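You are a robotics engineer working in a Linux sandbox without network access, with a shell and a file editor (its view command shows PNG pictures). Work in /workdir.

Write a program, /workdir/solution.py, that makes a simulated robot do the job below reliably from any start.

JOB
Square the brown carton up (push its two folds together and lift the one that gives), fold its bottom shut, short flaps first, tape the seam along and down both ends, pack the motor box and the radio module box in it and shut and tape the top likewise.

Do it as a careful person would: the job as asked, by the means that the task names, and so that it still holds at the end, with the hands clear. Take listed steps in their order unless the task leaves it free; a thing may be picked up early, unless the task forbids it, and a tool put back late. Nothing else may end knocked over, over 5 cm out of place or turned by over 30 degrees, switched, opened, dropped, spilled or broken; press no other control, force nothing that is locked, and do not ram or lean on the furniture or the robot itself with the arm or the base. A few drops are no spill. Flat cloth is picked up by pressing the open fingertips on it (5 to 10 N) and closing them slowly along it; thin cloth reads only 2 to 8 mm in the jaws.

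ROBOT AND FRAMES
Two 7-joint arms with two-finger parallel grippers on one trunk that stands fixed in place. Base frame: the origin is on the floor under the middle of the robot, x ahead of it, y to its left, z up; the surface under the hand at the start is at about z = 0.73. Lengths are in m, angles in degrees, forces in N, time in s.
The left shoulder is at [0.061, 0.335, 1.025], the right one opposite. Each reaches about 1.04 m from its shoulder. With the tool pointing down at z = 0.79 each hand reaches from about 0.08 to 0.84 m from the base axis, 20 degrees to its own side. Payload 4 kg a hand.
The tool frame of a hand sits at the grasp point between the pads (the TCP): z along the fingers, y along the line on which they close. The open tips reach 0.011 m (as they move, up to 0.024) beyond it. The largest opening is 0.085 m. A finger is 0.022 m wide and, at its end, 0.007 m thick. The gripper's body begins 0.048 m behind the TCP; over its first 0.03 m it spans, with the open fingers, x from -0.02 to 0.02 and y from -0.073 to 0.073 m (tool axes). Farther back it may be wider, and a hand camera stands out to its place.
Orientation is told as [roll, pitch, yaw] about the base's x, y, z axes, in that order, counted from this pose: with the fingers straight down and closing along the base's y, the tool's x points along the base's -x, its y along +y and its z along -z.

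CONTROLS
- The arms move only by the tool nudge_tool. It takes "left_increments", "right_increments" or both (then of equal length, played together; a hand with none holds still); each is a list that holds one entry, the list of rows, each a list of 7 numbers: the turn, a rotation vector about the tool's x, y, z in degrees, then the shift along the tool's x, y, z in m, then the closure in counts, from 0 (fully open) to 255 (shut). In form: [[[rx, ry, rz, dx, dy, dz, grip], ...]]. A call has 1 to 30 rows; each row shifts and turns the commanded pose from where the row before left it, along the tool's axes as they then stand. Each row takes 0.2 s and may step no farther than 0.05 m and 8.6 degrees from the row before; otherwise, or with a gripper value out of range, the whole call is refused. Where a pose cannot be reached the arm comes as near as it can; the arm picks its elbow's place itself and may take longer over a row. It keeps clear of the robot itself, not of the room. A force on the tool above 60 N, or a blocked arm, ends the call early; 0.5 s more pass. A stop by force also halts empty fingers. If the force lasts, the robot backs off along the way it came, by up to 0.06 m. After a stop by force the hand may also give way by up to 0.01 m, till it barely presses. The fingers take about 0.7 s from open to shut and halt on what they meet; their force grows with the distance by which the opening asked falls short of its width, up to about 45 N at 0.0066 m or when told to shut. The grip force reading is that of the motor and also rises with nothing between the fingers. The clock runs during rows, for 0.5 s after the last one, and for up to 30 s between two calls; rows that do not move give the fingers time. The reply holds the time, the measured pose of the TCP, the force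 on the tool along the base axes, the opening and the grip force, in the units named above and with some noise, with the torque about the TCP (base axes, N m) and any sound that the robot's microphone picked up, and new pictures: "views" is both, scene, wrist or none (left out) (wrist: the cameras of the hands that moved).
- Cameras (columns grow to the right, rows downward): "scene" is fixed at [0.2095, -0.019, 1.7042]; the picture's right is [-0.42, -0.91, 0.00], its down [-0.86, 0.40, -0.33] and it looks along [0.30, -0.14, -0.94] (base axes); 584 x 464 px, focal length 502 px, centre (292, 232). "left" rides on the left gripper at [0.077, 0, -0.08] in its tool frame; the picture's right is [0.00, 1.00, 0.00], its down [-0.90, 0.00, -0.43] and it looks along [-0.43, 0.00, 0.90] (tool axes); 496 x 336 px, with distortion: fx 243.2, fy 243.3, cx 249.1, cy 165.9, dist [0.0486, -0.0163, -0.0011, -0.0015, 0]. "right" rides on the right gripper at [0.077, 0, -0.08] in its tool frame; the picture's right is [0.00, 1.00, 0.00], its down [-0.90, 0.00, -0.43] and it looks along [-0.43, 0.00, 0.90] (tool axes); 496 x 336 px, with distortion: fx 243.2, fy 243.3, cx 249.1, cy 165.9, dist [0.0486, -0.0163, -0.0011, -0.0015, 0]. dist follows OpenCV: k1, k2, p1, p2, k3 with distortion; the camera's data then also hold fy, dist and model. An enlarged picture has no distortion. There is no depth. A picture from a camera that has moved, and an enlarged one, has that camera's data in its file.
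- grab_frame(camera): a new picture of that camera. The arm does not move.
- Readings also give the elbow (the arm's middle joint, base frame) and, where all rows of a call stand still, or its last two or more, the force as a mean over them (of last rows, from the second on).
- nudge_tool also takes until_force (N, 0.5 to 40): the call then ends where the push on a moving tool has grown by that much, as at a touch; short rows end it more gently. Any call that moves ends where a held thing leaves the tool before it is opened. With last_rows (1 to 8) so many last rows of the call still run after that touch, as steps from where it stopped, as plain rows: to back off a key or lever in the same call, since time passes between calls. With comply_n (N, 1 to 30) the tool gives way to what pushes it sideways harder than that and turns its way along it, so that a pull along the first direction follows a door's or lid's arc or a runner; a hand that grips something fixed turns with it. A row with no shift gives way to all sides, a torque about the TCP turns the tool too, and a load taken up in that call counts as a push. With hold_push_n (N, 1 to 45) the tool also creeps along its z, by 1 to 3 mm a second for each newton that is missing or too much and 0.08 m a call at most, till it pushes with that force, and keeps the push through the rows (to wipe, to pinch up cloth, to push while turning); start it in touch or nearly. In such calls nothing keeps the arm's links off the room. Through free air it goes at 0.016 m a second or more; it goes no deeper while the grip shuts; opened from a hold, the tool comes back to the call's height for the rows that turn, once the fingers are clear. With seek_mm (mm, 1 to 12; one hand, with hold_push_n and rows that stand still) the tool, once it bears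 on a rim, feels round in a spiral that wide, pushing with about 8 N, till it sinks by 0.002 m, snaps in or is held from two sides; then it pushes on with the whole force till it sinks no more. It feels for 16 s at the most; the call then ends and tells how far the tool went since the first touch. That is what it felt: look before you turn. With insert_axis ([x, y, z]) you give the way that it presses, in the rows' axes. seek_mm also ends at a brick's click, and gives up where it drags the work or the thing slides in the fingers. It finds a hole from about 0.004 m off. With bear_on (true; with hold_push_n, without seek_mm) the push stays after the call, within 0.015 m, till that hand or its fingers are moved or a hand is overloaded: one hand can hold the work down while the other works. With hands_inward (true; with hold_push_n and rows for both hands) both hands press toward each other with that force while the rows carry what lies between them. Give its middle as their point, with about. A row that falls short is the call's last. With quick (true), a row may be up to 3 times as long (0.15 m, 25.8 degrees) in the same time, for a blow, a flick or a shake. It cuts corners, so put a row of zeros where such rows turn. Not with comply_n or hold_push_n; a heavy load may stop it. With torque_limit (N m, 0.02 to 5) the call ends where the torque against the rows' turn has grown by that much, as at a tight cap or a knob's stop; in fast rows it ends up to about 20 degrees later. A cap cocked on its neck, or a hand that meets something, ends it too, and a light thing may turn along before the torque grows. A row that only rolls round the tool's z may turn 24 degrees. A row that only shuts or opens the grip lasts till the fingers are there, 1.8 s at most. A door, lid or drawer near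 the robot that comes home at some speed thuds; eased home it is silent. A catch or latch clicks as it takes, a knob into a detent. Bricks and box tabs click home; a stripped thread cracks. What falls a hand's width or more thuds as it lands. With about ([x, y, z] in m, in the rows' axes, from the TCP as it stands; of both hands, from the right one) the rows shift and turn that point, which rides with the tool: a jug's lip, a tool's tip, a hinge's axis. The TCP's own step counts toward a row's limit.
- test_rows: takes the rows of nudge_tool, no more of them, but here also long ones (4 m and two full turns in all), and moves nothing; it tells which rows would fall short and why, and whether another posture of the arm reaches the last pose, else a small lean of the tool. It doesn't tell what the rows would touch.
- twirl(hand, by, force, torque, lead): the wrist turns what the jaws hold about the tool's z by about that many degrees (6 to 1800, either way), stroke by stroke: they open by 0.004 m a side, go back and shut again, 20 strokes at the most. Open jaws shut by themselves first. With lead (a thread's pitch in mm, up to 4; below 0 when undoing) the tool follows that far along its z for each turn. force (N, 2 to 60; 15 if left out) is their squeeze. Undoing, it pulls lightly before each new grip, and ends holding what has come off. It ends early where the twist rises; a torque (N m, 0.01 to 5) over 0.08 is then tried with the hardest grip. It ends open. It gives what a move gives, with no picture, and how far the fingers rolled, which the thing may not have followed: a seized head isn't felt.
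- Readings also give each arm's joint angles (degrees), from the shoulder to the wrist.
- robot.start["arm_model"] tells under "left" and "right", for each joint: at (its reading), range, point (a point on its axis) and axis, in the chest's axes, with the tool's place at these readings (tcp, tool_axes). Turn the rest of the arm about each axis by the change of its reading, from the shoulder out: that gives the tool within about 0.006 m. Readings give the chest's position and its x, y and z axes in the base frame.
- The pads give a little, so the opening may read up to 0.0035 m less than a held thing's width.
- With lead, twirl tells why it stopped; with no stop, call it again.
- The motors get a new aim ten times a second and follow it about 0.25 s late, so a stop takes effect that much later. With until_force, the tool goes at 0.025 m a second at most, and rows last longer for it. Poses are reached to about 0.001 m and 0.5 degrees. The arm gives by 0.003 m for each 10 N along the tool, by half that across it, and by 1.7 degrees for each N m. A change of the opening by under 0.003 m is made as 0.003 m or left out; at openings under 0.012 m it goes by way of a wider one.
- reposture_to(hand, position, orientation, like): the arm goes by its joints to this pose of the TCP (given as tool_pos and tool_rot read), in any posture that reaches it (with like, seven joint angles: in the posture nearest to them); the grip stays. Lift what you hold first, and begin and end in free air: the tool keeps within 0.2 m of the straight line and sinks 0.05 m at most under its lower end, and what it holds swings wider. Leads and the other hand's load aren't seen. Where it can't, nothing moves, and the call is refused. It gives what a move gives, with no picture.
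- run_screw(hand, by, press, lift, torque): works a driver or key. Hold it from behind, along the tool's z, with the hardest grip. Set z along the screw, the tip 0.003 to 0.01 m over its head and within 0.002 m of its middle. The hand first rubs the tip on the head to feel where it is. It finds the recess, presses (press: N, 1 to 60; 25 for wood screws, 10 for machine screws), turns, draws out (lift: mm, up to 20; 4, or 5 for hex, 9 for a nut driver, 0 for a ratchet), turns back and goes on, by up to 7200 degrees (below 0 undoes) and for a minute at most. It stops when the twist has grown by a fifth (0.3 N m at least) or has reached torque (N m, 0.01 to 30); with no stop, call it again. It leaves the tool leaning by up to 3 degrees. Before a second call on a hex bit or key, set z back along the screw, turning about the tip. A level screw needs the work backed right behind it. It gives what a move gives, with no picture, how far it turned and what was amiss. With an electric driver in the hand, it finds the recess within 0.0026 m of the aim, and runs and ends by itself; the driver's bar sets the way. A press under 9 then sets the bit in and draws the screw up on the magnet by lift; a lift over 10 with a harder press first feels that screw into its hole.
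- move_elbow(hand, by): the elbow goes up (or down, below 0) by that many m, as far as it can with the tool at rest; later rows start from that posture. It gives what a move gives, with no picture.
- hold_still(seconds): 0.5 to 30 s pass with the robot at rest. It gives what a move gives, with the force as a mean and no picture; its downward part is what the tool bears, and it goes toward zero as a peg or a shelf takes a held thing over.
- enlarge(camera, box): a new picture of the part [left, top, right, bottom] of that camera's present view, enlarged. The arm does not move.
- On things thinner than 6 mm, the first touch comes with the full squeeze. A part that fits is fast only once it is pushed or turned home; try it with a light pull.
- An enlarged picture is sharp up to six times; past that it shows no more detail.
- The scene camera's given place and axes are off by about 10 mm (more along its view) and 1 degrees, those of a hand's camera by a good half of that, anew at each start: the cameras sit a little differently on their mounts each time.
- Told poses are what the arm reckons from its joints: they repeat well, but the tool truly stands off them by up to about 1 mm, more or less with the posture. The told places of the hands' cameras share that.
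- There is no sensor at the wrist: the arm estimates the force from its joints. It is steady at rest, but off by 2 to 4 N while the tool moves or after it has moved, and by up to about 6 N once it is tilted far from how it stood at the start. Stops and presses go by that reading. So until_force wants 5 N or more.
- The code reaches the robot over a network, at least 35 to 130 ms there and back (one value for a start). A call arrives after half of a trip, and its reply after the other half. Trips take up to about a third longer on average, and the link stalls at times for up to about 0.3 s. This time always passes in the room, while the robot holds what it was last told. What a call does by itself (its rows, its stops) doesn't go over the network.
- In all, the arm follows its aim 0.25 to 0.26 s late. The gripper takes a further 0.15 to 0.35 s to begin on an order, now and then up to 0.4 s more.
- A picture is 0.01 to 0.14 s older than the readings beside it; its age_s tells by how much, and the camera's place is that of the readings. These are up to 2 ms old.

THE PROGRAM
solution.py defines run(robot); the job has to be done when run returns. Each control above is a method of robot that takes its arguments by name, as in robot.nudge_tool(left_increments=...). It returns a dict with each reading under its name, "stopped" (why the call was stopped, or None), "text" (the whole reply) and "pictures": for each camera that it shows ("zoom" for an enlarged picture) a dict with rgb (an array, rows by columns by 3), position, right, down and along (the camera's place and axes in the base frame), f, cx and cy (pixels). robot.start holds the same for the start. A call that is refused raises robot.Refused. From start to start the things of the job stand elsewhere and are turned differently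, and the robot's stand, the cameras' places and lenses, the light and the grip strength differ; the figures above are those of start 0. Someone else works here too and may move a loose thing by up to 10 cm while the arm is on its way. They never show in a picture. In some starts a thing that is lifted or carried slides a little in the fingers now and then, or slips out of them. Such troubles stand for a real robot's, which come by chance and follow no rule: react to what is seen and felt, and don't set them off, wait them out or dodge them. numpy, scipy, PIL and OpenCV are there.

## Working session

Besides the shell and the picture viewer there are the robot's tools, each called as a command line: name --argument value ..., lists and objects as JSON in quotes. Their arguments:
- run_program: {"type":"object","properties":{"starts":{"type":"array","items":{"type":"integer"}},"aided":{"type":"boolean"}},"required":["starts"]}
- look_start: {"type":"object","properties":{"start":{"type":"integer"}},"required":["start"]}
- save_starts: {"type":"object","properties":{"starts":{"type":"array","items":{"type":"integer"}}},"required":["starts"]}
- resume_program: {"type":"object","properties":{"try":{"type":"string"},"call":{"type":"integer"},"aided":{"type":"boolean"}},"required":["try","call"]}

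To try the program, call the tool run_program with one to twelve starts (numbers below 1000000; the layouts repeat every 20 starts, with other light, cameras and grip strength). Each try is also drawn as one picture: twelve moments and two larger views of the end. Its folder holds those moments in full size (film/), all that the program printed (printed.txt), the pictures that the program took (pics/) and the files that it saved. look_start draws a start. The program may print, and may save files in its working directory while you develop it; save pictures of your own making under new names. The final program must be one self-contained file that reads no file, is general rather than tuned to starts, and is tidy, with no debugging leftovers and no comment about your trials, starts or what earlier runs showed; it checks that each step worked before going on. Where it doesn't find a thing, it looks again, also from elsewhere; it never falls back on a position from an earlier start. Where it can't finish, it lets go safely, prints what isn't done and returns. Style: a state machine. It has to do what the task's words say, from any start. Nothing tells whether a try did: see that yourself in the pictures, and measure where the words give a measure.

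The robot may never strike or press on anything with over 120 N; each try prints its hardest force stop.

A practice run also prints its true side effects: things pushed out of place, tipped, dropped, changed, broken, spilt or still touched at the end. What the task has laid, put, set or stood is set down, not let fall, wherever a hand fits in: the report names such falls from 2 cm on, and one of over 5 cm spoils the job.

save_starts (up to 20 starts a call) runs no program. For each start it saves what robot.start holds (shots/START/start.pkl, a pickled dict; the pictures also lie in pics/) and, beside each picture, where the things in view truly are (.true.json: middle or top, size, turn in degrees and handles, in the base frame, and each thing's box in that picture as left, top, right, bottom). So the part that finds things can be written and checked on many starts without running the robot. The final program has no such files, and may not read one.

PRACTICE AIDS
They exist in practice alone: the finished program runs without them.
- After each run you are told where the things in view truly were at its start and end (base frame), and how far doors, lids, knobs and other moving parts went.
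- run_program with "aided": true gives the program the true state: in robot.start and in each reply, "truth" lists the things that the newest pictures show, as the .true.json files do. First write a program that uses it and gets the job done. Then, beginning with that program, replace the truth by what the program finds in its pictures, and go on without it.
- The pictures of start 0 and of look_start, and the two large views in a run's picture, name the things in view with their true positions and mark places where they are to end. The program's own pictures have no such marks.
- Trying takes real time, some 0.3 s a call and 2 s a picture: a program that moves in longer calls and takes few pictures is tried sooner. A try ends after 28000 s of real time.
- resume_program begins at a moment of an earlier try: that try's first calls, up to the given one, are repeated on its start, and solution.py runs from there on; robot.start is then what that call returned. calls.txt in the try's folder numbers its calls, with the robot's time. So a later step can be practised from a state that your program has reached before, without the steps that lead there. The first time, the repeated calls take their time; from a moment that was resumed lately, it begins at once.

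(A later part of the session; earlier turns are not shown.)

```bash
cd /workdir && wc src/*.py && cat src/g_job.py
```

```text
  113   355  2870 src/a_head.py
  268  1492 13336 src/b_arms.py
  213  1142 10603 src/c_vision.py
  241  1363 10765 src/d_models.py
  124   867  5978 src/e_poses.py
  185  1266 10936 src/f_bench.py
  585  2912 29468 src/g_job.py
 1729  9397 83956 total
# ------------------------------------------------------------------------------------ job

class State(Enum):
    SURVEY = "find the things"
    CLEAR = "move the boxes out of the way"
    ALIGN = "lay the flat carton ready"
    SQUARE = "square the carton up"
    STAND = "stand the carton bottom up"
    FOLD_SHORT = "fold the short flaps"
    FOLD_LONG = "fold the long flaps"
    TAPE = "tape the seam"
    PUT_GUN_BACK = "put the tape gun back"
    CHECK_TAPE = "check the tape"
    TURN = "turn the carton upright"
    PACK = "pack the boxes"
    DONE = "done"


TRIES, MOST_STRIPS = 8, 3
FOLDED = 25  # a flap that springs back to less than this has not been folded
SHUT_FLAP = 65  # only tape keeps a flap folded by more than this
GUN_OPENING = 0.05
SLOT = 0.043  # from the carton's middle to the place of a box in it
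CARTON_FLOOR = 2 * CARD
SQUEEZE = 0.006


class Job:
    """The state machine. Each state is the method of its name and returns the next state."""

    def __init__(self, robot):
        self.robot = robot
        self.arms = Arms(robot)
        self.cameras = both(lambda hand: Camera(robot.start["pictures"][hand]))
        self.views = []
        self.bench = None
        self.carton = self.gun = None
        self.gun_rest = None  # where the gun is to be put back
        self.gun_strayed = False  # whether it has been taken from there, and not been seen back yet
        self.seat = self.first_seat = None
        self.boxes = {}
        self.upright = False
        self.strips = collections.Counter()
        self.doubts = []

    def run(self, state):
        visits = collections.Counter()
        while state is not State.DONE:
            visits[state, self.upright] += 1
            if visits[state, self.upright] > TRIES:
                break
            print(state.value)
            try:
                state = getattr(self, state.name.lower())()
            except (Setback, self.robot.Refused) as setback:
                print("setback:", setback)
                self.withdraw()
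        self.withdraw()
        left_over = self.doubts + ([] if state is State.DONE else self.undone(state))
        print("not done: " + ", ".join(left_over) if left_over else "the carton is packed and taped")

    def undone(self, state):
        order = [step.value for step in State][:-1]
        closing = order[order.index(State.FOLD_SHORT.value):order.index(State.TURN.value)]
        steps = order + [step + " at the top" for step in closing]
        on_top = self.upright and state.value in closing
        return steps[steps.index(state.value + " at the top" * on_top):]

    # ---- looking

    def snap(self, hands=SIDE):
        return [View(self.robot.grab_frame(camera=hand)["pictures"][hand], self.cameras[hand]) for hand in hands]

    def look(self, poses):
        self.rest(*filter(self.arms.tangled, poses))
        self.arms.travel({hand: self.arms.at_ease(hand, pose) for hand, pose in poses.items()})
        self.views = self.snap(poses)
        return self.views

    def side_for(self, hand, target, offset):
        """The side of the target that lies so many degrees inward from the hand's shoulder."""
        return heading(bearing(self.arms.shoulder[hand] - target) + SIDE[hand] * offset)

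    def overview(self):
        """Wide views of the whole table."""
        views = []
        for left, right in ((0.22, -0.15), (0.0, -0.37)):
            views += self.look({"left": viewing(vec(0.47, left, TABLE), heading(-105), 12, 0.45),
                                "right": viewing(vec(0.47, right, TABLE), heading(105), 12, 0.45)})
        return views

    def see(self, kinds, place, poses_for):
        """Look closely at a thing; if it is not near its last place, look over the table for it."""
        for attempt in range(4):
            sighting = recognise(self.look(poses_for(place, attempt)), kinds, place)
            if sighting.score > GOOD_FIT and sighting.place.near(place, 0.04, 360):
                return sighting
            place = sighting.place
            if sighting.score < POOR_FIT:
                place = spot(self.overview(), kinds[0])
                self.rest(*SIDE, work=place.centre[1])
        raise Setback(f"the {kinds[0].name} was not recognised")

    def see_carton(self, *kinds):
        height = np.vstack(kinds[0].shape(*kinds[0].angles))[:, 2].max() / 2
        sighting = self.see(kinds, self.carton, lambda place, attempt: both(lambda hand: viewing(
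            place.at(0, 0, height), heading(SIDE[hand] * (65 + 20 * (attempt % 2))), 45, 0.35 + 0.02 * attempt)))
        self.carton = sighting.place
        return sighting

    def see_standing(self, long_flaps, short_flaps):
        """Look at the standing carton, and bring it back to its site if it stands out of reach."""
        sighting = self.see_carton(*standing(self.upright, long_flaps, short_flaps))
        if self.bench.margin(self.carton) < min(self.bench.margin(self.bench.site), 0.01) - 0.015:
            height = 0.07 if self.upright else 0.087
            self.carry_carton(self.carton.at(0, 0, height), height, 0, TABLE + height + 0.02)
            sighting = self.see_carton(sighting.kind)
        return sighting

    def confirm(self, sighting, hands=SIDE):
        if not still_there(self.snap(hands), sighting):
            raise Setback(f"the {sighting.kind.name} has moved")

    # ---- moving

    def rest(self, *hands, work=0.0):
        """Take these hands to their own sides, away from the work at this y."""
        if hands:
            self.arms.travel({hand: Pose(vec(0.45, SIDE[hand] * max(0.37, SIDE[hand] * work + 0.28), 1.06),
                                         leaning(heading(-SIDE[hand] * 30)), OPEN) for hand in hands})
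        for hand in filter(self.arms.tangled, hands):
            self.arms.untangle(hand)

    def withdraw(self):
        """Put back what the hands hold, and take them out of the way."""
        for attempt in range(4):
            try:
                if attempt > 1:
                    self.let_go()
                if "right" in self.arms.carrying:
                    self.return_gun()
                self.arms.rise(1.0)
                if "left" in self.arms.carrying:
                    self.put_down("left", self.arms.carrying["left"])
                return self.rest(*SIDE)
            except (Setback, self.robot.Refused) as setback:
                print("setback:", setback)

    def let_go(self):
        """Set down what the hands hold, right where they are."""
        for hand in list(self.arms.carrying):
            self.release(hand, self.arms.aim[hand].level(TABLE + 0.015).opened(OPEN))

    def lower(self, poses):
        """Go down to these poses gently; anything met on the way is a setback."""
        if self.arms.move(poses, step=0.02, touch=14):
            raise Setback("a hand met something on its way down")

    def take(self, hand, sighting, grip, opening):
        """Close the hand on a thing that should be as wide as the grip."""
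        self.arms.travel({hand: self.above(grip).opened(opening)})
        self.confirm(sighting, [hand])
        self.arms.move({hand: self.above(grip).opened(opening).shifted(-0.03 * Z)})
        self.lower({hand: grip.opened(opening)})
        self.confirm(sighting, [hand])
        if abs(self.arms.grip(hand, SHUT if hand == "right" else grip.width - 0.01) - grip.width) > 0.007:
            self.arms.grip(hand, opening)
            raise Setback(f"the {sighting.kind.name} is not in the fingers")
        self.arms.carrying[hand] = grip.opened(opening)

    def release(self, hand, pose):
        """Lower what the hand holds until it stands, and open the hand as the pose says."""
        self.arms.move({hand: pose.shifted(-0.001 * Z)}, step=0.004, touch=8)
        del self.arms.carrying[hand]
        self.arms.grip(hand, pose.width)

    def put_down(self, hand, pose):
        self.arms.travel({hand: pose.level(max(pose.point[2] + 0.1, self.arms.aim[hand].point[2]))})
        self.arms.move({hand: pose.shifted(0.025 * Z)}, step=0.02)
        self.release(hand, pose)
        self.arms.rise(0.93, [hand])

    def carry_carton(self, pinch, end_height, angle, lift):
        """Pinch the carton at this point, turn it by the angle and set it down at the site."""
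        arms, start = self.arms, Place(pinch, self.carton.yaw)
        end = self.bench.site.level(TABLE + end_height)
        for hand, pose in pinching_poses(Place(pinch + 0.16 * Z, start.yaw / 4), 0, 0.04).items():
            arms.travel({hand: pose})
        self.lower(paths_of([pinching_poses(start, 0, gap) for gap in (0.03, 0.012)]))
        arms.move(pinching_poses(start, 0, -SQUEEZE), step=0.003, rest=2)
        stations = [(start.level(pinch[2] + 0.015), 0)]
        stations += [(Place(at_height(pinch + share * (end.centre - pinch), lift), start.yaw / 4), share * angle)
                     for share in np.linspace(0, 1, 2 + angle // 6)]
        stations += [(end.level(end.centre[2] + 0.012), angle)]
        arms.sweep(paths_of([pinching_poses(*station, -SQUEEZE) for station in stations]), step=0.015, turn=7)
        arms.move(pinching_poses(end, angle, -SQUEEZE), step=0.003, rest=2)
        self.carton = self.bench.site
        arms.move(pinching_poses(end, angle, 0.01), step=0.003)
        arms.move(paths_of([pinching_poses(end.level(end.centre[2] + 0.03), angle, 0.035),
                            pinching_poses(Place(at_height(end.centre, 1.0), end.yaw / 4), angle, 0.04)]))
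        self.rest(*SIDE, work=end.centre[1])

    # ---- boxes

    def gap_to_carton(self, pose):
        """How far a hand in this pose stays from the walls of the upright carton."""
        balls = balls_of(pose)
        beside = np.abs(self.carton.local(balls[:, :3])[:, :2]) - (END_WALL, HALF_WIDTH + CARD)
        return np.min(np.linalg.norm(beside.clip(0), axis=1) - balls[:, 3]) if self.upright else math.inf

    def above(self, grip):
        """The grip, raised until the hand and what it holds can move about freely."""
        return grip.shifted((0.1 if self.gap_to_carton(grip) > 0.1 else 0.21) * Z)

    def strain(self, grip, name):
        """How awkward it is for the left hand to hold a box like this."""
        fingers = grip.point + np.outer([1, -1], (grip.width / 2 + 0.016) * grip.axes[:, 1])
        crowding = sum(max(0, 0.02 - (np.abs(place.local(fingers)[:, :2]) - vec(*BOXES[other][1][:2]) / 2)
                           .max(axis=1).min()) for other, place in self.boxes.items() if other != name)
        crowding += 3 * max(0, 0.01 - self.gap_to_carton(grip))
        reach = self.arms.reach("left", grip.shifted(0.08 * Z))
        roll = abs(self.arms.posture("left", grip)[6])
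        return (1 + grip.axes[2, 2] + max(0, roll - 130) / 100 + 10 * crowding + 20 * max(0, reach - 0.71)
                + 10 * max(0, 0.005 - self.bench.clearance(balls_of(grip)[1:])))

    def see_box(self, name):
        sighting = self.see(box_kinds(name), self.boxes[name], lambda place, attempt: {"left": viewing(
            place.at(0, 0, 0.02), self.side_for("left", place.centre, 70 - 140 * (attempt % 2)), 30, 0.3)})
        self.boxes[name] = sighting.place
        return sighting

    def grip_for(self, box):
        size = np.ptp(box.kind.shape()[0], axis=0)
        tips = box.place.at(0, 0, max(0.015, size[2] - 0.022))
        grips = []
        for quarter, lean in itertools.product(range(4), (0, -18, 18, -35, 35)):
            axes, width = leaning(heading(box.place.yaw + 90 * quarter), lean), size[1 - quarter % 2]
            if width < 0.06:
                grips.append(Pose(tips - fingertip(width) * axes[:, 2], axes, width))
        return min(grips, key=lambda grip: self.strain(grip, box.kind.name))

    def pick_box(self, name):
        """Lift a box; give the grip as it would be with the box at the origin."""
        box = self.see_box(name)
        views = self.views + self.look({"left": self.above(self.grip_for(box).opened(OPEN))})
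        box = recognise(views, box_kinds(name), box.place, 0.02)
        if box.score < GOOD_FIT:
            raise Setback(f"the {name} has moved")
        grip = self.grip_for(box)
        self.take("left", box, grip, grip.width + 0.024)
        self.arms.rise(self.above(grip).point[2] - 0.01, ["left"])
        return grip.shifted(-box.place.centre)

    @staticmethod
    def regrip(grip, centre, yaw):
        """The same grip on a box that stands at this centre, with the hand's camera on this side."""
        turn = spin(Z, yaw - bearing(grip.axes[:, 0]))
        return Pose(centre + turn @ grip.point, turn @ grip.axes, grip.width)

    def park_box(self, name, grip):
        parking = self.bench.parking_spot([place.centre for other, place in self.boxes.items() if other != name])
        grip = min((self.regrip(grip, parking.centre, yaw) for yaw in (0, 90, -90, 180)),
                   key=lambda grip: self.strain(grip, name))
        self.put_down("left", grip.opened(grip.width + 0.024))
        self.boxes[name] = Place(parking.centre, bearing(grip.axes[:, 0]))

    # ---- the states

    def survey(self):
        for camera in self.cameras.values():
            camera.error = np.zeros(7)
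        views, backdrop = self.overview(), []
        flat = recognise(views, [FLAT], spot(views, FLAT))
        centre = np.maximum(flat.place.centre, (0.45, -0.25, 0))
        for hand, other in itertools.permutations(SIDE):
            self.rest(other, work=centre[1])
            for offset, slant, distance in ((60, 30, 0.38), (140, 8, 0.28), (220, 8, 0.4), (290, 35, 0.33)):
                views += self.look({hand: viewing(centre, self.side_for(hand, centre, offset), slant, distance)})
            for side in (150, 118):
                backdrop += self.look({hand: viewing(vec(0.74, centre[1] + 0.1, 0.84), heading(SIDE[hand] * side), 45, 0.45)})
        flat = refine(views, FLAT, flat_by_slits(views, flat.place), calibrate=True)
        if flat.score < 0.7:
            raise Setback("the flat carton was not recognised")
        self.carton, self.gun = flat.place, spot(views, GUN)
        self.bench = Bench(views + backdrop, self.arms.shoulder, self.carton, self.gun)
        self.arms.evasion = lambda hand, pose: self.bench.evasion(pose, hand == "right" and hand in self.arms.carrying)
        self.boxes = {name: spot(views, box_kinds(name)[0]) for name in BOXES}
        return State.CLEAR

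    def clear(self):
        self.rest("right")
        for name in sorted(BOXES, key=lambda name: -self.boxes[name].centre[1]):
            if self.boxes[name].centre[1] < self.bench.flat_place.centre[1] + 0.28:
                self.park_box(name, self.pick_box(name))
        return State.ALIGN

    def align(self):
        flat, goal = self.see_carton(FLAT), self.bench.flat_place
        if self.carton.near(goal, 0.02, 6):
            return State.SQUARE
        for hand, pose in pressing_poses(self.carton, 0.1).items():
            self.arms.travel({hand: pose})
        self.confirm(flat)
        self.lower(pressing_poses(self.carton, 0.006))
        self.confirm(flat)
        self.arms.move(pressing_poses(self.carton, -0.006), step=0.003, rest=2)
        corners = CORNER_SIGNS * vec(0.17, 0.12, 0)
        path = [Place(vec(self.carton.centre[0], goal.centre[1], TABLE), self.carton.yaw)]
        path += [goal._replace(yaw=yaw) for yaw in np.linspace(self.carton.yaw, goal.yaw, 20)]
        path = [self.bench.drawn_back(place, corners, 0.01) for place in path]
        self.arms.move(paths_of([pressing_poses(place, -0.006) for place in path]), step=0.01, rest=1)
        self.carton = goal
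        self.arms.rise(0.86)
        return State.SQUARE

    def square(self):
        """Push the folds together, lift the left one, and bend it over so far that it springs back square."""
        arms = self.arms
        sighting = self.see_carton(FLAT, TUBE)
        shear, flat = 0, self.carton
        if sighting.kind is TUBE:
            shear = min(round(sighting.shear), 88)
            flat = Place(self.carton.at(0, HALF_LENGTH * (1 - cosd(shear))), self.carton.yaw - 90)
        elif not flat.near(self.bench.flat_place, 0.025, 8):
            return State.ALIGN

        def squeezing(angles):
            return paths_of([squaring_poses(flat, angle) for angle in angles])

        ready = squaring_poses(flat, shear, back=0.014)
        arms.rise(ready["left"].point[2] + 0.1)
        arms.travel(both(lambda hand: ready[hand].shifted(0.1 * Z)))
        self.confirm(sighting)
        self.lower(both(lambda hand: ready[hand].shifted(0.008 * Z * (shear > 0))))
        arms.move(squaring_poses(flat, shear), step=0.003, rest=2)
        if not shear:
            opening = (0.3, 0.6, 1, 1.5, 2, 3, 4, 5, 6, 6, 6, *range(7, 46, 2))
            arms.move(squeezing(opening), rest=2)
            if (arms.lag("right") - arms.lag("left")) @ flat.e > 0.022:
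                arms.move(squeezing(opening[:9:-1] + (0,)))
                arms.move(ready, step=0.005)
                raise Setback("the carton did not give")
        arms.move(squeezing([*range(shear or 46, 88, 2), 88]), rest=2)
        away = squaring_poses(flat, 88, back=0.02)["right"]
        arms.move({"right": [away, away.shifted(0.1 * Z + 0.05 * flat.e), away.shifted(0.15 * Z + 0.2 * flat.e)]})
        arms.move({"left": squeezing([*range(90, 131, 2), *range(131, 140)])["left"]}, rest=3)
        arms.move({"left": squeezing(range(138, 89, -2))["left"]}, rest=3)
        arms.move({"left": arms.aim["left"].shifted(0.05 * Z)}, step=0.005)
        arms.rise(1.0)
        self.carton = Place(flat.at(HALF_LENGTH, 0), flat.yaw + 90)
        return State.STAND

    def stand(self):
        sighting = self.see_carton(TUBE, FLAT, *standing(False, [0], [0]))
        if sighting.kind is FLAT or sighting.kind is TUBE and sighting.shear < 85:
            return State.SQUARE
        if sighting.kind is not TUBE:
            return State.FOLD_SHORT
        offset = LONG_CREASE - 0.015
        self.carry_carton(self.carton.at(-offset, 0, HALF_LENGTH + CARD), MIDDLE[False] + offset, 90, TABLE + 0.2)
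        return State.STAND

    def fold_short(self):
        arms = self.arms
        sighting = self.see_standing([0], [0, 60])
        top = self.carton.level(TOP[self.upright])

        def folding(*span):
            return both(lambda hand: [short_flap_pose(top, hand, angle) for angle in range(*span)])

        for hand in SIDE:
            arms.travel({hand: short_flap_pose(top, hand, -25).shifted(0.05 * Z)})
        self.confirm(sighting)
        self.lower(folding(-25, 88, 7))
        arms.move(folding(94, 123, 7), rest=2, touch=12)
        arms.move(folding(100, 51, -12))
        arms.rise(top.centre[2] + 0.1)
        return State.FOLD_LONG

    def fold_long(self):
        """Fold one long flap while the short ones are kept down, then the other, and press both flat."""
        arms = self.arms
        sighting = self.see_standing([0, 45], [60, 0])
        if sighting.short_flaps.min() < FOLDED:
            return State.FOLD_SHORT
        top = self.carton.level(TOP[self.upright])
        angles = dict(zip(("right", "left"), np.maximum(sighting.long_flaps - 12, 0)))
        start = both(lambda hand: long_flap_pose(top, hand, angles[hand]))

        def folding(hand, *span):
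            return [long_flap_pose(top, hand, angle) for angle in np.linspace(*span)]

        def fold(hand):
            arms.move({hand: start[hand].shifted(0.05 * Z)})
            self.lower({hand: start[hand].shifted(0.014 * Z)})
            arms.move({hand: folding(hand, angles[hand], 68, 16)}, step=0.005, rest=1)

        arms.travel({"right": start["right"].shifted(0.06 * Z - 0.05 * top.n)})
        arms.travel({"left": keeping_pose(top, 0.11)})
        self.confirm(sighting)
        if sighting.long_flaps.max() < FOLDED:
            self.lower({"left": keeping_pose(top, -0.024)})
            fold("right")
            arms.move({"left": keeping_pose(top, 0.11)})
            fold("left")
        else:
            for hand in sorted(SIDE, key=angles.get, reverse=True):
                fold(hand)
        arms.move(both(lambda hand: folding(hand, 70, 95, 6)), rest=2)
        arms.move(both(lambda hand: folding(hand, 85, 45, 5)))
        arms.move(both(lambda hand: arms.aim[hand].shifted(0.1 * Z + 0.04 * SIDE[hand] * top.n)))
        return State.TAPE

    def tape(self):
        sighting = self.see_standing([45, 90, 0], [70])
        if sighting.long_flaps.min() < FOLDED:
            return State.FOLD_LONG
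        self.pick_gun()
        self.run_gun(sighting)
        return State.PUT_GUN_BACK

    def put_gun_back(self):
        if "right" in self.arms.carrying:
            self.return_gun()
        if self.see_gun().place.near(self.gun_rest, 0.03, 15):
            self.gun_strayed = False
            return State.CHECK_TAPE
        self.pick_gun()
        return State.PUT_GUN_BACK

    def see_gun(self):
        sighting = self.see([GUN], self.gun, lambda place, attempt: {"right": viewing(
            place.at(0, 0, 0.03), heading(100 - 30 * attempt), 25, 0.33)})
        self.gun = sighting.place
        return sighting

    def measure_seat(self):
        """Look how the gun has moved in the hand since it was gripped; tell whether it still sits well."""
        hand = self.arms.measured("right")
        if hand.width < GUN_HANDLE_WIDTH / 2:
            del self.arms.carrying["right"]
            raise Setback("the tape gun has slipped out of the fingers")
        seen = seat_of_gun(*self.snap(["right"]), hand)
        if seen is None:
            return False
        self.first_seat = self.first_seat or seen
        # Half of what first seems amiss is put down to the grip, and half to the camera.
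        self.seat = Seat(*(now - (first - meant) / 2 for now, first, meant in zip(seen, self.first_seat, GUN_SEAT)))
        return self.first_seat.near(GUN_SEAT) and self.seat.near(GUN_SEAT)

    def guide_gun(self, poses, step, turn=6.0, rest=0):
        path = [self.arms.swung_clear("right", self.seat.hand(pose), pose.point + pose.axes @ ROLLER) for pose in poses]
        self.arms.sweep({"right": path}, step, turn, rest)

    def pick_gun(self):
        self.rest("left", work=self.carton.centre[1] + 0.05)
        gun = self.see_gun()
        views = self.look({"right": viewing(gun.place.at(0.03, 0, 0.03), gun.place.e, 8, 0.27)})
        closer = refine(views, GUN, gun.place)
        self.gun = closer.place
        if closer.score < GOOD_FIT or not closer.place.near(gun.place, 0.008, 5):
            raise Setback("the tape gun has moved")
        way = self.bench.gun_way(self.gun, self.carton)
        self.take("right", closer, GUN_SEAT.hand(way[0]).opened(GUN_HANDLE_WIDTH), GUN_OPENING)
        self.seat, self.first_seat = GUN_SEAT, None
        if not self.gun_strayed:
            self.gun_rest = self.gun
        if not self.measure_seat():
            raise Setback("the tape gun sits badly in the fingers")
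        self.gun_strayed = True
        self.guide_gun(way[1:], 0.02)

    def run_gun(self, sighting):
        """Lay one strip up the far wall, along the seam and down the near wall, and cut it."""
        arms, top = self.arms, self.carton.level(TOP[self.upright])

        def swing(*stations, **pace):
            self.guide_gun([gun_pose(top, *station) for station in stations], **pace)

        def roll(*stations, **pace):
            self.guide_gun([rolling_pose(top, *station) for station in stations], **pace)

        def begin(points, facing, slope, least):
            """Roll over the first points of a face, ever harder until tape comes off; give that force."""
            for force in least + vec(0, 3, 6):
                arms.heard.clear()
                roll(*[(*point, facing, slope, force) for point in points], step=0.004, rest=2)
                if "rip" in arms.heard:
                    return force
            raise Setback("the tape did not take hold")

        arms.travel({"left": viewing(top.centre, heading(85), 50, 0.4)})
        self.guide_gun([passing_pose(top)], 0.02)
        self.confirm(sighting, ["left"])
        if not self.measure_seat():
            raise Setback("the tape gun has slid in the fingers")
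        swing((0.125, PASSING_HEIGHT - top.centre[2], FAR_SLOPE), (0.124, -TAPE_LEG, FAR_SLOPE), step=0.02)
        arms.travel({"left": straddling_pose(top, 0.09)})
        arms.move({"left": straddling_pose(top, -0.01)}, step=0.006, rest=2)
        force = begin([(END_WALL, -TAPE_LEG)], 0, FAR_SLOPE, 6.5)
        roll((END_WALL, -0.005, 0, FAR_SLOPE, force + 1), (END_WALL, -0.003, 30, FAR_SLOPE, 4), step=0.005)
        swing((0.109, 0.0145, FAR_SLOPE), (0.094, 0.016, FAR_SLOPE), step=0.005)
        force = begin([(0.089, 0), (0.066, 0)], 90, FAR_SLOPE, 8.5)
        roll((0.04, 0, 90, FAR_SLOPE, force), step=0.005, rest=1)
        arms.move({"left": [straddling_pose(top, 0.03), straddling_pose(top, 0.06).shifted(0.14 * top.n)]}, step=0.02)
        arms.travel({"left": steadying_pose(top, 0.04, 0.09)})
        arms.move({"left": [steadying_pose(top, 0.01), steadying_pose(top, -0.011)]}, step=0.005, rest=2)
        roll(*[(along, 0, 90, np.interp(along, [-0.1, 0.04], [25, FAR_SLOPE]), 7)
               for along in np.linspace(0.03, -0.1, 14)], step=0.006, turn=3, rest=1)
        swing((-0.118, 0.006, 15), (-0.124, -0.002, NEAR_SLOPE), (-0.124, -0.01, NEAR_SLOPE), step=0.006, turn=3)
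        force = begin([(-END_WALL, -0.01)], 180, NEAR_SLOPE, 7.5)
        roll((-END_WALL, -TAPE_LEG, 180, NEAR_SLOPE, force + 0.5), step=0.005, rest=1)
        roll(*[(-END_WALL, -TAPE_LEG, 180, slope, 5) for slope in range(14, 57, 6)], step=0.012, turn=3, rest=1)
        swing((-0.135, -TAPE_LEG, 55), step=0.02)
        self.strips[self.upright] += 1

    def return_gun(self):
        arms, top = self.arms, self.carton.level(TOP[self.upright])
        way, hand = self.bench.gun_way(self.gun_rest, self.carton)[::-1], arms.aim["right"]
        if top.local(hand.point)[1] > BESIDE / 2:
            roller = hand.point + hand.axes @ self.seat.moved(ROLLER)
            arms.move({"right": hand.shifted(max(0, 0.07 - top.local(roller)[2]) * Z)}, step=0.02)
            self.guide_gun([gun_pose(top._replace(yaw=top.yaw - 12), 0.04, 0.07, 45, BESIDE), way[0]], 0.02)
        arms.rise(1.0, ["left"])
        self.measure_seat()
        nearest = np.argmin([self.seat.hand(pose).distance(arms.aim["right"]) for pose in way[:-1]])
        self.guide_gun(way[nearest:-1], 0.02)
        self.release("right", self.seat.hand(way[-1]).opened(GUN_OPENING))
        self.gun = self.gun_rest
        arms.rise(0.93, ["right"])

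    def check_tape(self):
        """Go on when the flaps stay shut and the seam and both ends show tape."""
        if self.see_standing([90, 45], [90]).long_flaps.min() < SHUT_FLAP:
            return State.TAPE
        top = self.carton.level(TOP[self.upright])
        ends = both(lambda hand: SIDE[hand] * top.e)
        views = self.look(both(lambda hand: viewing(top.at(0, 0, -0.025) + END_WALL * ends[hand],
                                                    unit(ends[hand] + SIDE[hand] * top.n), 44, 0.22, 30)))
        stretches = [(seam_of(top), Z)]
        stretches += [(np.linspace(top.at(0, 0, -0.01), top.at(0, 0, -0.036), 8) + END_WALL * end, end)
                      for end in ends.values()]
        if max(bare_share(views, points, normal, 0.048 * top.n) for points, normal in stretches) > 0.1:
            if self.strips[self.upright] < MOST_STRIPS:
                return State.TAPE
            self.doubts.append("tape both ends of the " + ("top" if self.upright else "bottom"))
        return State.DONE if self.upright else State.TURN

    def turn(self):
        self.see_carton(*standing(False, [90], [90]), *standing(True, [0], [0]))
        if not shows_tape(self.views, seam_of(self.carton.level(TOP[False]))):
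            self.upright = True
            return State.PACK
        self.carry_carton(at_height(self.carton.centre, TOP[False] - 0.083), 0.083, 180, TABLE + 0.17)
        return State.TURN

    def pack(self):
        """Look what the carton holds, and set the next box down in its free half."""
        arms = self.arms
        sighting = self.see_standing([0], [0])
        arms.travel({"right": viewing(self.carton.at(0, 0, 0.08), heading(-60), 45, 0.42)})
        inside = contents(self.look({"left": viewing(self.carton.at(0, 0, 0.04), self.carton.n, 5, 0.33)}), self.carton)
        outside = [name for name in BOXES if name not in inside]
        if not outside:
            return State.FOLD_SHORT
        name = outside[0]
        grip = self.pick_box(name)
        if grip.axes[2, 2] > -0.99:
            self.park_box(name, grip)
            return State.PACK
        end = -1 if sum(inside.values()) > 0 else 1
        grip = self.regrip(grip, self.carton.at(end * SLOT, 0, CARTON_FLOOR), bearing(-end * self.carton.e))
        arms.travel({"left": arms.aim["left"].level(0.97)})
        arms.travel({"left": grip.level(0.97)})
        self.confirm(sighting, ["right"])
        arms.move({"left": grip.level(0.97)})
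        self.lower({"left": grip.shifted(0.025 * Z)})
        self.release("left", grip.opened(grip.width + 0.012))
        self.boxes[name] = Place(at_height(grip.point, TABLE), self.carton.yaw)
        arms.move({"left": arms.aim["left"].level(0.97)}, step=0.02)
        return State.PACK


def run(robot):
    Job(robot).run(State.SURVEY)
```

```bash
cd /workdir && cat src/a_head.py src/b_arms.py src/c_vision.py
```

```text
"""Erect a carton, tape its bottom, pack two boxes in it and tape its top.

The job is a state machine (class Job). Each state looks at what it will handle, acts,
checks the outcome and names the next state. Things are located by fitting simple solids to
their outlines in the pictures of the hand cameras. Lengths are in m, angles in degrees.
"""
import collections
import itertools
import math
import re
from enum import Enum, auto
from typing import Callable, NamedTuple

import cv2
import numpy as np
from scipy.optimize import least_squares
from scipy.spatial.transform import Rotation

X, Y, Z = np.eye(3)
SIDE = {"left": 1, "right": -1}
TABLE = 0.73


class Setback(Exception):
    """A step went wrong in a way that another try may mend."""


# ------------------------------------------------------------------------------- geometry

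def vec(*values):
    return np.array(values, float)


def unit(v):
    return v / np.linalg.norm(v)


def sind(angle):
    return np.sin(np.radians(angle))


def cosd(angle):
    return np.cos(np.radians(angle))


def wrap(angle, period=360):
    return (angle + period / 2) % period - period / 2


def heading(angle):
    return vec(cosd(angle), sind(angle), 0)


def bearing(v):
    return math.degrees(math.atan2(v[1], v[0]))


def at_height(point, z):
    return vec(point[0], point[1], z)


def spin(axis, angle):
    return Rotation.from_rotvec(unit(axis) * angle, degrees=True).as_matrix()


def frame(z, x):
    """Axes with this z, and with their x as near to the given one as can be."""
    z = unit(z)
    x = unit(x - z * (x @ z))
    return np.column_stack([x, np.cross(z, x), z])


def turn_between(start, end):
    """The rotation vector, in the axes of start, that turns them into end."""
    return Rotation.from_matrix(start.T @ end).as_rotvec(degrees=True)


def turned(axes, rotation_vector):
    return axes @ Rotation.from_rotvec(rotation_vector, degrees=True).as_matrix()


def zyz_angles(turn):
    return np.degrees([math.atan2(turn[1, 2], turn[0, 2]), math.acos(np.clip(turn[2, 2], -1, 1)),
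                       math.atan2(turn[2, 1], -turn[2, 0])])


class Place(NamedTuple):
    """A point with level axes: e points along the yaw, n to the left of it."""
    centre: np.ndarray
    yaw: float

    @property
    def e(self):
        return heading(self.yaw)

    @property
    def n(self):
        return heading(self.yaw + 90)

    def at(self, along, across, up=0.0):
        return self.centre + along * self.e + across * self.n + up * Z

    def local(self, points):
        return (points - self.centre) @ spin(Z, self.yaw)

    def level(self, z):
        return Place(at_height(self.centre, z), self.yaw)

    def near(self, other, distance, angle):
        return (np.linalg.norm((self.centre - other.centre)[:2]) < distance
                and abs(wrap(self.yaw - other.yaw)) < angle)


# ----------------------------------------------------------------------------------- arms

OPEN, SHUT = 0.0853, 0.0
UPPER_ARM, FOREARM, HAND = 0.4207, 0.3145, 0.3095
NEAREST_WRIST, FARTHEST_WRIST, LEAST_LEAN = 0.27, 0.715, 12
TIGHTEST_WRIST = 0.252  # with the wrist any nearer to the shoulder, the arm throws its elbow out
TOOL_AT_REST = np.diag([-1.0, 1.0, -1.0])
CAMERA_IN_TOOL = vec(0.077, 0, -0.08)
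BACK_AND_UP = unit(Z - X)


class Pose(NamedTuple):
    """The grasp point of a hand, the tool's axes and the opening of the jaws."""
    point: np.ndarray
    axes: np.ndarray
    width: float

    @property
    def wrist(self):
        return self.point - HAND * self.axes[:, 2]

    def distance(self, other):
        """The way between the grasp points, and the way by which the tilt of the tool moves the wrist."""
        return np.linalg.norm(self.point - other.point) + HAND * np.linalg.norm(self.axes[:, 2] - other.axes[:, 2])

    def shifted(self, shift):
        return self._replace(point=self.point + shift)

    def level(self, z):
        return self._replace(point=at_height(self.point, z))

    def opened(self, width):
        return self._replace(width=width)


def fingertip(width):
    """How far the fingertips reach beyond the grasp point at this opening."""
    return math.sqrt(0.057 ** 2 - (width / 2 - 0.006) ** 2) - 0.0327


def leaning(out, lean=0.0):
    """Fingers down, with the camera on the side out and the wrist leaning that way."""
    return frame(-Z * cosd(lean) - out * sind(lean), out)


def touching(point, normal, axes, width):
    """The pose whose fingertips just touch a surface at this point."""
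    stand_off = 0.011 * abs(axes[:, 0] @ normal) + (width / 2 + 0.007) * abs(axes[:, 1] @ normal)
    return Pose(point + stand_off * normal - fingertip(width) * axes[:, 2], axes, width)


def viewing(target, out, slant, distance, squint=12):
    """The pose whose camera sees the target, clear of the fingers, from the side out."""
    axes = leaning(out, slant - squint)
    eye = target + distance * (out * sind(slant) + Z * cosd(slant))
    return Pose(eye - axes @ CAMERA_IN_TOOL, axes, OPEN)


def elbow_for(wrist):
    """The highest place of the elbow for a place of the wrist, both counted from the shoulder."""
    reach = np.linalg.norm(wrist, axis=-1, keepdims=True)
    line = wrist / reach
    along = np.clip((UPPER_ARM ** 2 - FOREARM ** 2 + reach ** 2) / (2 * reach), 0, UPPER_ARM)
    return along * line + (Z - line[..., 2:] * line) * np.sqrt((UPPER_ARM ** 2 - along ** 2) / (1 - line[..., 2:] ** 2))


def both(poses_of):
    return {hand: poses_of(hand) for hand in SIDE}


class Arms:
    """Turns poses into rows, follows the robot's replies and plans moves through free air."""

    def __init__(self, robot):
        self.robot = robot
        self.reading = robot.start
        self.shoulder = both(lambda hand: vec(*robot.start["chest position"])
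                             + robot.start["arm_model"][hand]["point"][1])
        self.aim = both(self.measured)
        self.carrying = {}  # for each hand that holds a thing, the pose in which to put it back
        self.astray = set()  # the hands that a stop may have left with other aims than these
        self.heard = []
        self.evasion = lambda hand, pose: 0.0

    def measured(self, hand):
        turn = Rotation.from_euler("xyz", self.reading[hand + "_tool_rot"], degrees=True)
        return Pose(vec(*self.reading[hand + "_tool_pos"]), turn.as_matrix() @ TOOL_AT_REST,
                    self.reading[hand + "_grip_width"])

    def force(self, hand):
        return vec(*self.reading[hand + "_ft_force"])

    def lag(self, hand):
        """How far the hand stands off its aim."""
        return self.measured(hand).point - self.aim[hand].point

    def reach(self, hand, pose):
        return np.linalg.norm(pose.wrist - self.shoulder[hand])

    def within_reach(self, hand, pose):
        """The pose, moved until the arm neither stretches nor folds to its end."""
        wrist = pose.wrist - self.shoulder[hand]
        return pose.shifted(unit(wrist) * np.clip(np.linalg.norm(wrist), NEAREST_WRIST, FARTHEST_WRIST) - wrist)

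    def swung_clear(self, hand, pose, pivot):
        """The pose, turned a little about the pivot where the arm would else fold to its end."""
        lever = np.cross(pose.wrist - pivot, unit(pose.wrist - self.shoulder[hand]))
        angle = math.degrees((TIGHTEST_WRIST - self.reach(hand, pose)) / np.linalg.norm(lever))
        turn = spin(lever, np.clip(angle, 0, 8))
        return Pose(pivot + turn @ (pose.point - pivot), turn @ pose.axes, pose.width)

    def at_ease(self, hand, pose, share=1.0):
        """The pose, moved outward until the upper arm does not stand on end, or by a share of that."""
        wrist = pose.wrist - self.shoulder[hand]
        elbow_out, elbow_up = UPPER_ARM * sind(LEAST_LEAN), UPPER_ARM * cosd(LEAST_LEAN)
        least = elbow_out + math.sqrt(max(0, FOREARM ** 2 - (wrist[2] - elbow_up) ** 2))
        outward = at_height(wrist, 0) * max(0, least / np.linalg.norm(wrist[:2]) - 1)
        return self.within_reach(hand, pose.shifted(share * outward))

    def move(self, paths, step=0.04, turn=8.0, rest=0, touch=None):
        """Take each hand through its poses, in step; tell whether a touch ended the move."""
        rows = self._rows({hand: path if isinstance(path, list) else [path]
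                           for hand, path in paths.items()}, step, turn)
        rows += rows[-1:] * rest
        limits = {"until_force": touch} if touch else {}
        for _ in range(len(rows) + 10):
            self._play(rows[:30], limits)
            stop, aims = self.reading["stopped"], dict(self.aim)
            shortfall = re.search(r"short by ([\d.]+) m and ([\d.]+) degrees", self.reading["text"])
            if not stop and not shortfall:
                rows = rows[30:]
                if not rows:
                    return False
                continue
            self._aim_as_measured(*SIDE)
            self.astray = set(SIDE)
            if not stop:
                if float(shortfall[1]) > 0.012 or float(shortfall[2]) > 5:
                    raise Setback("an arm could not follow its path")
                rows = rows[29:] or rows[-1:]
                if len(rows) == 1:
                    return False
            elif "held thing left" in stop:
                if self.carrying.pop(re.search(r"(left|right) hand", stop)[1], None):
                    raise Setback("a thing slipped out of the fingers")
                rows = rows[int(re.search(r"row (\d+)", stop)[1]) - 1:]
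            elif touch:
                return True
            else:
                raise Setback("an arm was stopped: " + stop)
            rows = self._rows(both(lambda hand: [row.get(hand, aims[hand]) for row in rows]),
                              1.01 * step, 1.01 * turn)
        raise Setback("a move was interrupted again and again")

    def sweep(self, paths, step, turn, rest=0):
        """A long move, made in parts between which the elbows are kept up."""
        rows = self._rows(paths, step, turn)
        rows += rows[-1:] * rest
        for part in np.array_split(range(len(rows)), math.ceil(len(rows) / (7 if step > 0.01 else 12))):
            self.move(paths_of([rows[index] for index in part]), 1.01 * step, 1.01 * turn)
            self.raise_elbows(*paths)

    def grip(self, hand, width):
        self.move({hand: self.aim[hand].opened(width)}, rest=3)
        return self.measured(hand).width

    def travel(self, goals):
        """Go to each goal through free air, rolling the tool the way round that the wrist allows."""
        paths = {}
        for hand, goal in goals.items():
            path = self._way(hand, self.within_reach(hand, goal))
            needed = vec(*(self.evasion(hand, pose) for pose in path))
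            ramps = needed - 0.025 * np.abs(np.arange(len(path)) - np.arange(len(path))[:, None])
            paths[hand] = [self.within_reach(hand, pose.shifted(way * BACK_AND_UP))
                           for pose, way in zip(path, ramps.max(axis=1))]
        self.sweep(paths, step=0.048, turn=8.4)
        for hand in self.astray.intersection(paths):
            self.move({hand: paths[hand][-1]}, rest=2)
            self._aim_as_measured(hand)
            self.move({hand: paths[hand][-1]})
            self.astray.discard(hand)

    def raise_elbows(self, *hands):
        """Swing up each elbow that has drifted aside, about the line from its shoulder to its wrist."""
        for hand in hands:
            line = frame(self.aim[hand].wrist - self.shoulder[hand], Z)
            if abs(bearing((vec(*self.reading[hand + "_elbow"]) - self.shoulder[hand]) @ line)) > 15:
                self.reading = self.robot.move_elbow(hand=hand, by=0.3)

    def tangled(self, hand):
        """Whether the arm has wound itself far from the posture that the moves are planned for."""
        joints = vec(*self.reading[hand + "_joint angles"])
        return joints[1] < -10 or joints[5] < 0 or np.abs(joints[[0, 2]]).max() > 120

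    def untangle(self, hand):
        pose = self.aim[hand]
        self.reading = self.robot.reposture_to(
            hand=hand, position=pose.point.tolist(),
            orientation=Rotation.from_matrix(pose.axes @ TOOL_AT_REST).as_euler("xyz", degrees=True).tolist(),
            like=(self.posture(hand, pose) * np.resize([SIDE[hand], 1], 7)).tolist())

    def rise(self, height, hands=SIDE):
        """Lift the hands straight up, where they are lower than this."""
        self.move({hand: self.within_reach(hand, self.aim[hand].level(max(height, self.aim[hand].point[2])))
                   for hand in hands}, step=0.025)

    def _aim_as_measured(self, *hands):
        self.aim = self.aim | {hand: self.measured(hand).opened(self.aim[hand].width) for hand in hands}

    def _rows(self, paths, step, turn):
        rows, last = [], {hand: self.aim[hand] for hand in paths}
        for index in range(max(map(len, paths.values()))):
            goal = {hand: path[min(index, len(path) - 1)] for hand, path in paths.items()}
            shifts = {hand: goal[hand].point - last[hand].point for hand in paths}
            turns = {hand: turn_between(last[hand].axes, goal[hand].axes) for hand in paths}
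            count = math.ceil(max(0.5, *(np.linalg.norm(shifts[hand]) / step for hand in paths),
                                  *(np.linalg.norm(turns[hand]) / turn for hand in paths)))
            for share in np.arange(1, count + 1) / count:
                rows.append({hand: Pose(last[hand].point + share * shifts[hand],
                                        turned(last[hand].axes, share * turns[hand]),
                                        goal[hand].width) for hand in paths})
            last = goal
        return rows

    def _play(self, rows, limits):
        increments, aim = {hand: [] for hand in rows[0]}, dict(self.aim)
        for row in rows:
            for hand, pose in row.items():
                last = aim[hand]
                aim[hand] = pose = pose.opened(last.width) if hand in self.carrying else pose
                increments[hand].append(turn_between(last.axes, pose.axes).tolist()
                                        + ((pose.point - last.point) @ last.axes).tolist()
                                        + [int(np.clip(round(255 * (1 - pose.width / OPEN)), 0, 255))])
        self.reading = self.robot.nudge_tool(
            **{hand + "_increments": [steps] for hand, steps in increments.items()}, **limits)
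        self.aim = aim
        for sounds in re.findall(r"^heard: (.*)", self.reading["text"], re.M):
            self.heard += sounds.split(", ")

    def posture(self, hand, pose):
        """The joint angles for a pose with the elbow up, counted as for the left arm."""
        wrist = self.within_reach(hand, pose).wrist - self.shoulder[hand]
        elbow = elbow_for(wrist)
        upper, fore = frame(elbow, wrist), frame(wrist - elbow, -elbow)
        tool = pose.axes @ np.diag([-1.0, -1.0, 1.0])
        first, last = zyz_angles(upper), zyz_angles(fore.T @ tool)
        return vec(-first[0], first[1], first[2], np.linalg.norm(turn_between(upper, fore)), *last)

    def _way(self, hand, goal, count=24):
        start = self.aim[hand]
        axis = np.cross(start.axes[:, 2], goal.axes[:, 2]) + 1e-9 * X
        swing = math.degrees(math.acos(np.clip(start.axes[:, 2] @ goal.axes[:, 2], -1, 1)))
        roll = turn_between(spin(axis, swing) @ start.axes, goal.axes)[2]

        def poses(total_roll, number):
            return [self.at_ease(hand, Pose(
                start.point + share * (goal.point - start.point),
                spin(axis, share * swing) @ start.axes @ spin(Z, share * total_roll), goal.width),
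                min(1, 5 * share, 5 - 5 * share)) for share in np.linspace(0, 1, number + 1)]

        rolls = np.unwrap([self.posture(hand, pose)[6] for pose in poses(roll, count)], period=360)
        now = SIDE[hand] * self.reading[hand + "_joint angles"][6]
        end = now + wrap(rolls[0] - now) / 2 + rolls[-1] - rolls[0]
        roll -= 360 * round(end / 360)
        distance = np.linalg.norm(goal.point - start.point)
        return poses(roll, math.ceil(max(1, math.hypot(roll, swing) / 7.9, distance / 0.039)))[1:]


# --------------------------------------------------------------------------------- vision

# Ranges of log(red / green) and log(green / blue), with the table taken as white.
COLOURS = {
    "card": ((0.11, 0.33), (0.16, 0.52)),
    "tape": ((0.33, 0.51), (0.40, 0.80)),
    "roll": ((0.30, 0.52), (0.52, 1.20)),
    "orange": ((0.49, 0.80), (0.48, 1.20)),
    "red": ((0.40, 2.00), (-0.15, 0.22)),
    "green": ((-0.80, -0.07), (-0.04, 0.40)),
    "blue": ((-0.90, -0.04), (-1.20, -0.14)),
}
LABELLED = ("green", "blue")  # labels and glare leave gaps in patches of these colours
# Spread of a camera's error: shift (3), turn (3) and the pixels by which dark things look wider.
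CAMERA_SPREAD = vec(0.005, 0.005, 0.006, 0.6, 0.6, 0.6, 0.3)
GOOD_FIT, POOR_FIT = 0.6, 0.3


def contours_of(mask):
    joined = cv2.morphologyEx(mask, cv2.MORPH_CLOSE, np.ones((5, 5)))
    return cv2.findContours(joined, cv2.RETR_EXTERNAL, cv2.CHAIN_APPROX_SIMPLE)[0]


class Camera:
    """What has been learnt about one hand camera: its white and the error of its mount."""

    def __init__(self, picture):
        rgb = cv2.GaussianBlur(picture["rgb"].astype(np.float32), (0, 0), 1.5).reshape(-1, 3) + 4
        grey = np.abs(np.diff(np.log(rgb), axis=1)).max(axis=1) < 0.2
        bright = rgb.sum(axis=1) > np.median(rgb[grey].sum(axis=1))
        self.white = np.median(rgb[grey & bright], axis=0)
        self.error = np.zeros(7)


class View:
    """One picture, free of distortion and colour cast, with the pose it was taken from."""

    def __init__(self, picture, camera):
        self.camera = camera
        self.focal = vec(picture["f"], picture.get("fy", picture["f"]))
        self.middle = vec(picture["cx"], picture["cy"]) - 0.5
        self.position = vec(*picture["position"])
        self.axes = frame(vec(*picture["along"]), vec(*picture["right"]))
        matrix = np.vstack([np.column_stack([np.diag(self.focal), self.middle]), Z])
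        rgb = cv2.undistort(picture["rgb"], matrix, vec(*picture.get("dist", [0] * 5)))
        self.rgb = (rgb.astype(np.float32) + 4) / camera.white
        self.size = vec(*rgb.shape[1::-1])
        smooth = cv2.GaussianBlur(self.rgb, (0, 0), 0.8)
        self.chroma = -np.diff(np.log(smooth), axis=2)
        self.light = smooth.mean(axis=2)
        fingers = (np.abs(self.chroma).max(axis=2) < 0.14) & (self.light < 0.5)
        fingers[:int(0.58 * len(rgb))] = False
        self.hidden = cv2.dilate((fingers | (rgb.max(axis=2) == 0)).astype(np.uint8), np.ones((5, 5)))

    def mask(self, colours):
        found = np.zeros(self.light.shape, bool)
        for colour in colours:
            low, high = np.transpose(COLOURS[colour])
            found |= ((self.chroma > low) & (self.chroma < high)).all(axis=2)
        found = cv2.morphologyEx((found & (self.light > 0.1)).astype(np.uint8), cv2.MORPH_OPEN, np.ones((3, 3)))
        if colours[0] in LABELLED:
            for contour in contours_of(found):
                cv2.fillConvexPoly(found, cv2.convexHull(contour), 1)
        return found

    def _true(self):
        error = self.camera.error
        return self.position + self.axes @ error[:3], turned(self.axes, error[3:6])

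    def project(self, points):
        position, axes = self._true()
        seen = (points - position) @ axes
        return seen[..., :2] / np.maximum(seen[..., 2:], 0.01) * self.focal + self.middle

    def rays(self, pixels):
        position, axes = self._true()
        return position, np.column_stack([(pixels - self.middle) / self.focal, np.ones(len(pixels))]) @ axes.T

    def on_level(self, pixels, z):
        position, rays = self.rays(pixels)
        return position + rays * (z - position[2]) / np.minimum(rays[:, 2:], -0.01)

    def sample(self, image, pixels, outside=0.0):
        """Values of an image at these pixels, which may lie between its own."""
        grid = pixels.reshape(-1, pixels.shape[-2], 2).astype(np.float32)
        values = cv2.remap(image.astype(np.float32), grid, None, cv2.INTER_LINEAR, borderValue=outside)
        return values.reshape(pixels.shape[:-1] + image.shape[2:])

    def patches(self, colours, z):
        """Middle and area, on the level z, of each patch of these colours, largest first."""
        found = []
        for contour in contours_of(self.mask(colours)):
            rim = self.on_level(contour[:, 0].astype(float), z)[:, :2].astype(np.float32)
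            moments = cv2.moments(rim)
            if moments["m00"] > 1e-4 and np.abs(rim).max() < 1.3:
                found.append(Patch(moments["m00"], vec(moments["m10"] / moments["m00"],
                                                       moments["m01"] / moments["m00"], z), rim))
        return sorted(found, key=lambda patch: -patch.area)


class Patch(NamedTuple):
    area: float
    middle: np.ndarray
    rim: np.ndarray


class Outline:
    """Points on the outline of convex solids in one view, each tied to two of their corners."""

    def __init__(self, view, solids, spacing=4.0):
        self.view = view
        cover = np.zeros(view.light.shape, np.uint8)
        ends, shares, normals, first = [], [], [], 0
        for solid in solids:
            pixels = view.project(solid).clip(-3000, 3000)
            hull = cv2.convexHull(pixels.astype(np.float32), returnPoints=False)[:, 0]
            cv2.fillConvexPoly(cover, np.round(pixels[hull] * 16).astype(np.int32), 1, shift=4)
            for start, end in zip(hull, np.roll(hull, -1)):
                edge = pixels[end] - pixels[start]
                count = round(min(np.linalg.norm(edge), 600) / spacing)
                if count:
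                    ends += [(first + start, first + end)] * count
                    shares += list((np.arange(count) + 0.5) / count)
                    normals += [unit(vec(edge[1], -edge[0]))] * count
            first += len(solid)
        self.ends = np.array(ends, int).reshape(-1, 2)
        self.shares, self.normals = np.array(shares)[:, None], np.array(normals).reshape(-1, 2)
        self.pixels = self._project(solids)
        if len(ends):
            beyond = self.pixels[:, None] + self.normals[:, None] * vec(2.5, 4.5)[:, None]
            self._keep((view.sample(cover, beyond) + view.sample(view.hidden, beyond, 1)).max(axis=1) < 0.3)

    def _project(self, solids):
        corners = np.vstack(solids)[self.ends]
        return self.view.project(corners[:, 0] + self.shares * (corners[:, 1] - corners[:, 0]))

    def _keep(self, kept):
        self.ends, self.shares = self.ends[kept], self.shares[kept]
        self.normals, self.pixels = self.normals[kept], self.pixels[kept]

    def snap(self, mask, reach):
        """Move each point to the nearby rim of the mask; drop those that find none."""
        if not len(self.pixels):
            return
        steps = np.arange(-reach - 3, reach + 3.25, 0.5)
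        inside = self.view.sample(mask, self.pixels[:, None] + self.normals[:, None] * steps[:, None])
        windows = np.lib.stride_tricks.sliding_window_view(inside, 13, axis=1)
        fall = windows @ np.sign(np.arange(6, -7, -1)) / 6
        best = np.argmax(fall - 0.15 * np.abs(steps[6:-6]) / reach, axis=1)
        self.pixels = self.pixels + self.normals * steps[6:-6][best, None]
        steps = np.arange(-2.75, 3, 0.5)
        colours = self.view.sample(self.view.rgb, self.pixels[:, None] + self.normals[:, None] * steps[:, None])
        slope = np.einsum("ijk,ik->ij", np.diff(colours, axis=1), colours[:, -1] - colours[:, 0])
        weights = (slope / (slope.max(axis=1, keepdims=True) + 1e-9)).clip(0.5, 1) - 0.499
        self.pixels += self.normals * (weights @ (steps[1:] - 0.25) / weights.sum(axis=1))[:, None]
        self._keep(fall.max(axis=1) > 0.65)

    def misses(self, solids):
        return np.sum((self._project(solids) - self.pixels) * self.normals, axis=1) + self.view.camera.error[6]


def search(views, colours, shape, centre, yaws, radius):
    """Two places on a grid, turned well apart, at which the corners of the shape fall best on these colours."""
    corners = np.vstack([solid + 0.2 * (solid.mean(axis=0) - solid) for solid in shape])
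    steps = np.linspace(-radius, radius, 2 * math.ceil(radius / 0.008) + 1)
    centres = centre + np.array([(x, y, 0) for x in steps for y in steps])
    gaps = [cv2.distanceTransform(1 - view.mask(colours), cv2.DIST_L2, 3).clip(0, 15) for view in views]
    tallies = [np.dstack([gap, np.ones_like(gap)]) * (1 - view.hidden[..., None]) for view, gap in zip(views, gaps)]
    ranked = []
    for yaw in yaws:
        points = centres[:, None] + corners @ spin(Z, yaw).T
        gap, count = sum(view.sample(tally, view.project(points)) for view, tally in zip(views, tallies)).T
        costs = ((gap + 0.4) / (count + 0.1)).mean(axis=0)
        ranked.append((costs.min(), yaw, costs.argmin()))
    places = [Place(centres[index], yaw) for _, yaw, index in sorted(ranked)]
    return places[0], next(place for place in places if abs(wrap(place.yaw - places[0].yaw, 180)) > 30)


def fit(views, colours, solids_of, guess, spread, calibrate=False):
    """Fit solids_of(values) to the views; give the values and the share of the outline that fits.

    With calibrate, the errors of the views' cameras are fitted along with the values.
    """
    cameras = list(dict.fromkeys(view.camera for view in views)) if calibrate else []
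    masks = [view.mask(colours) for view in views]
    prior = np.concatenate([guess] + [np.zeros(7)] * len(cameras))
    spread = np.concatenate([spread] + [CAMERA_SPREAD] * len(cameras))
    state = (np.concatenate([guess] + [camera.error for camera in cameras]) - prior) / spread

    def solids(state):
        values = prior + state * spread
        for camera, error in zip(cameras, values[len(guess):].reshape(-1, 7)):
            camera.error = error
        return solids_of(values[:len(guess)])

    def misses(state):
        now = solids(state)
        return np.concatenate([outline.misses(now) for outline in outlines])

    def costs(state):
        scaled = misses(state) * 5 / reach
        return np.concatenate([reach / 12 * np.sign(scaled) * np.sqrt(np.log1p(scaled ** 2)), state])

    for reach in (14, 10, 6, 4, 3):
        outlines = [Outline(view, solids(state)) for view in views]
        expected = sum(len(outline.pixels) for outline in outlines)
        for outline, mask in zip(outlines, masks):
            outline.snap(mask, reach)
        state = least_squares(costs, state, max_nfev=10).x
    good = np.sum(np.abs(misses(state)) < 1.6)
    return (prior + state * spread)[:len(guess)], good / max(expected, 25)
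```

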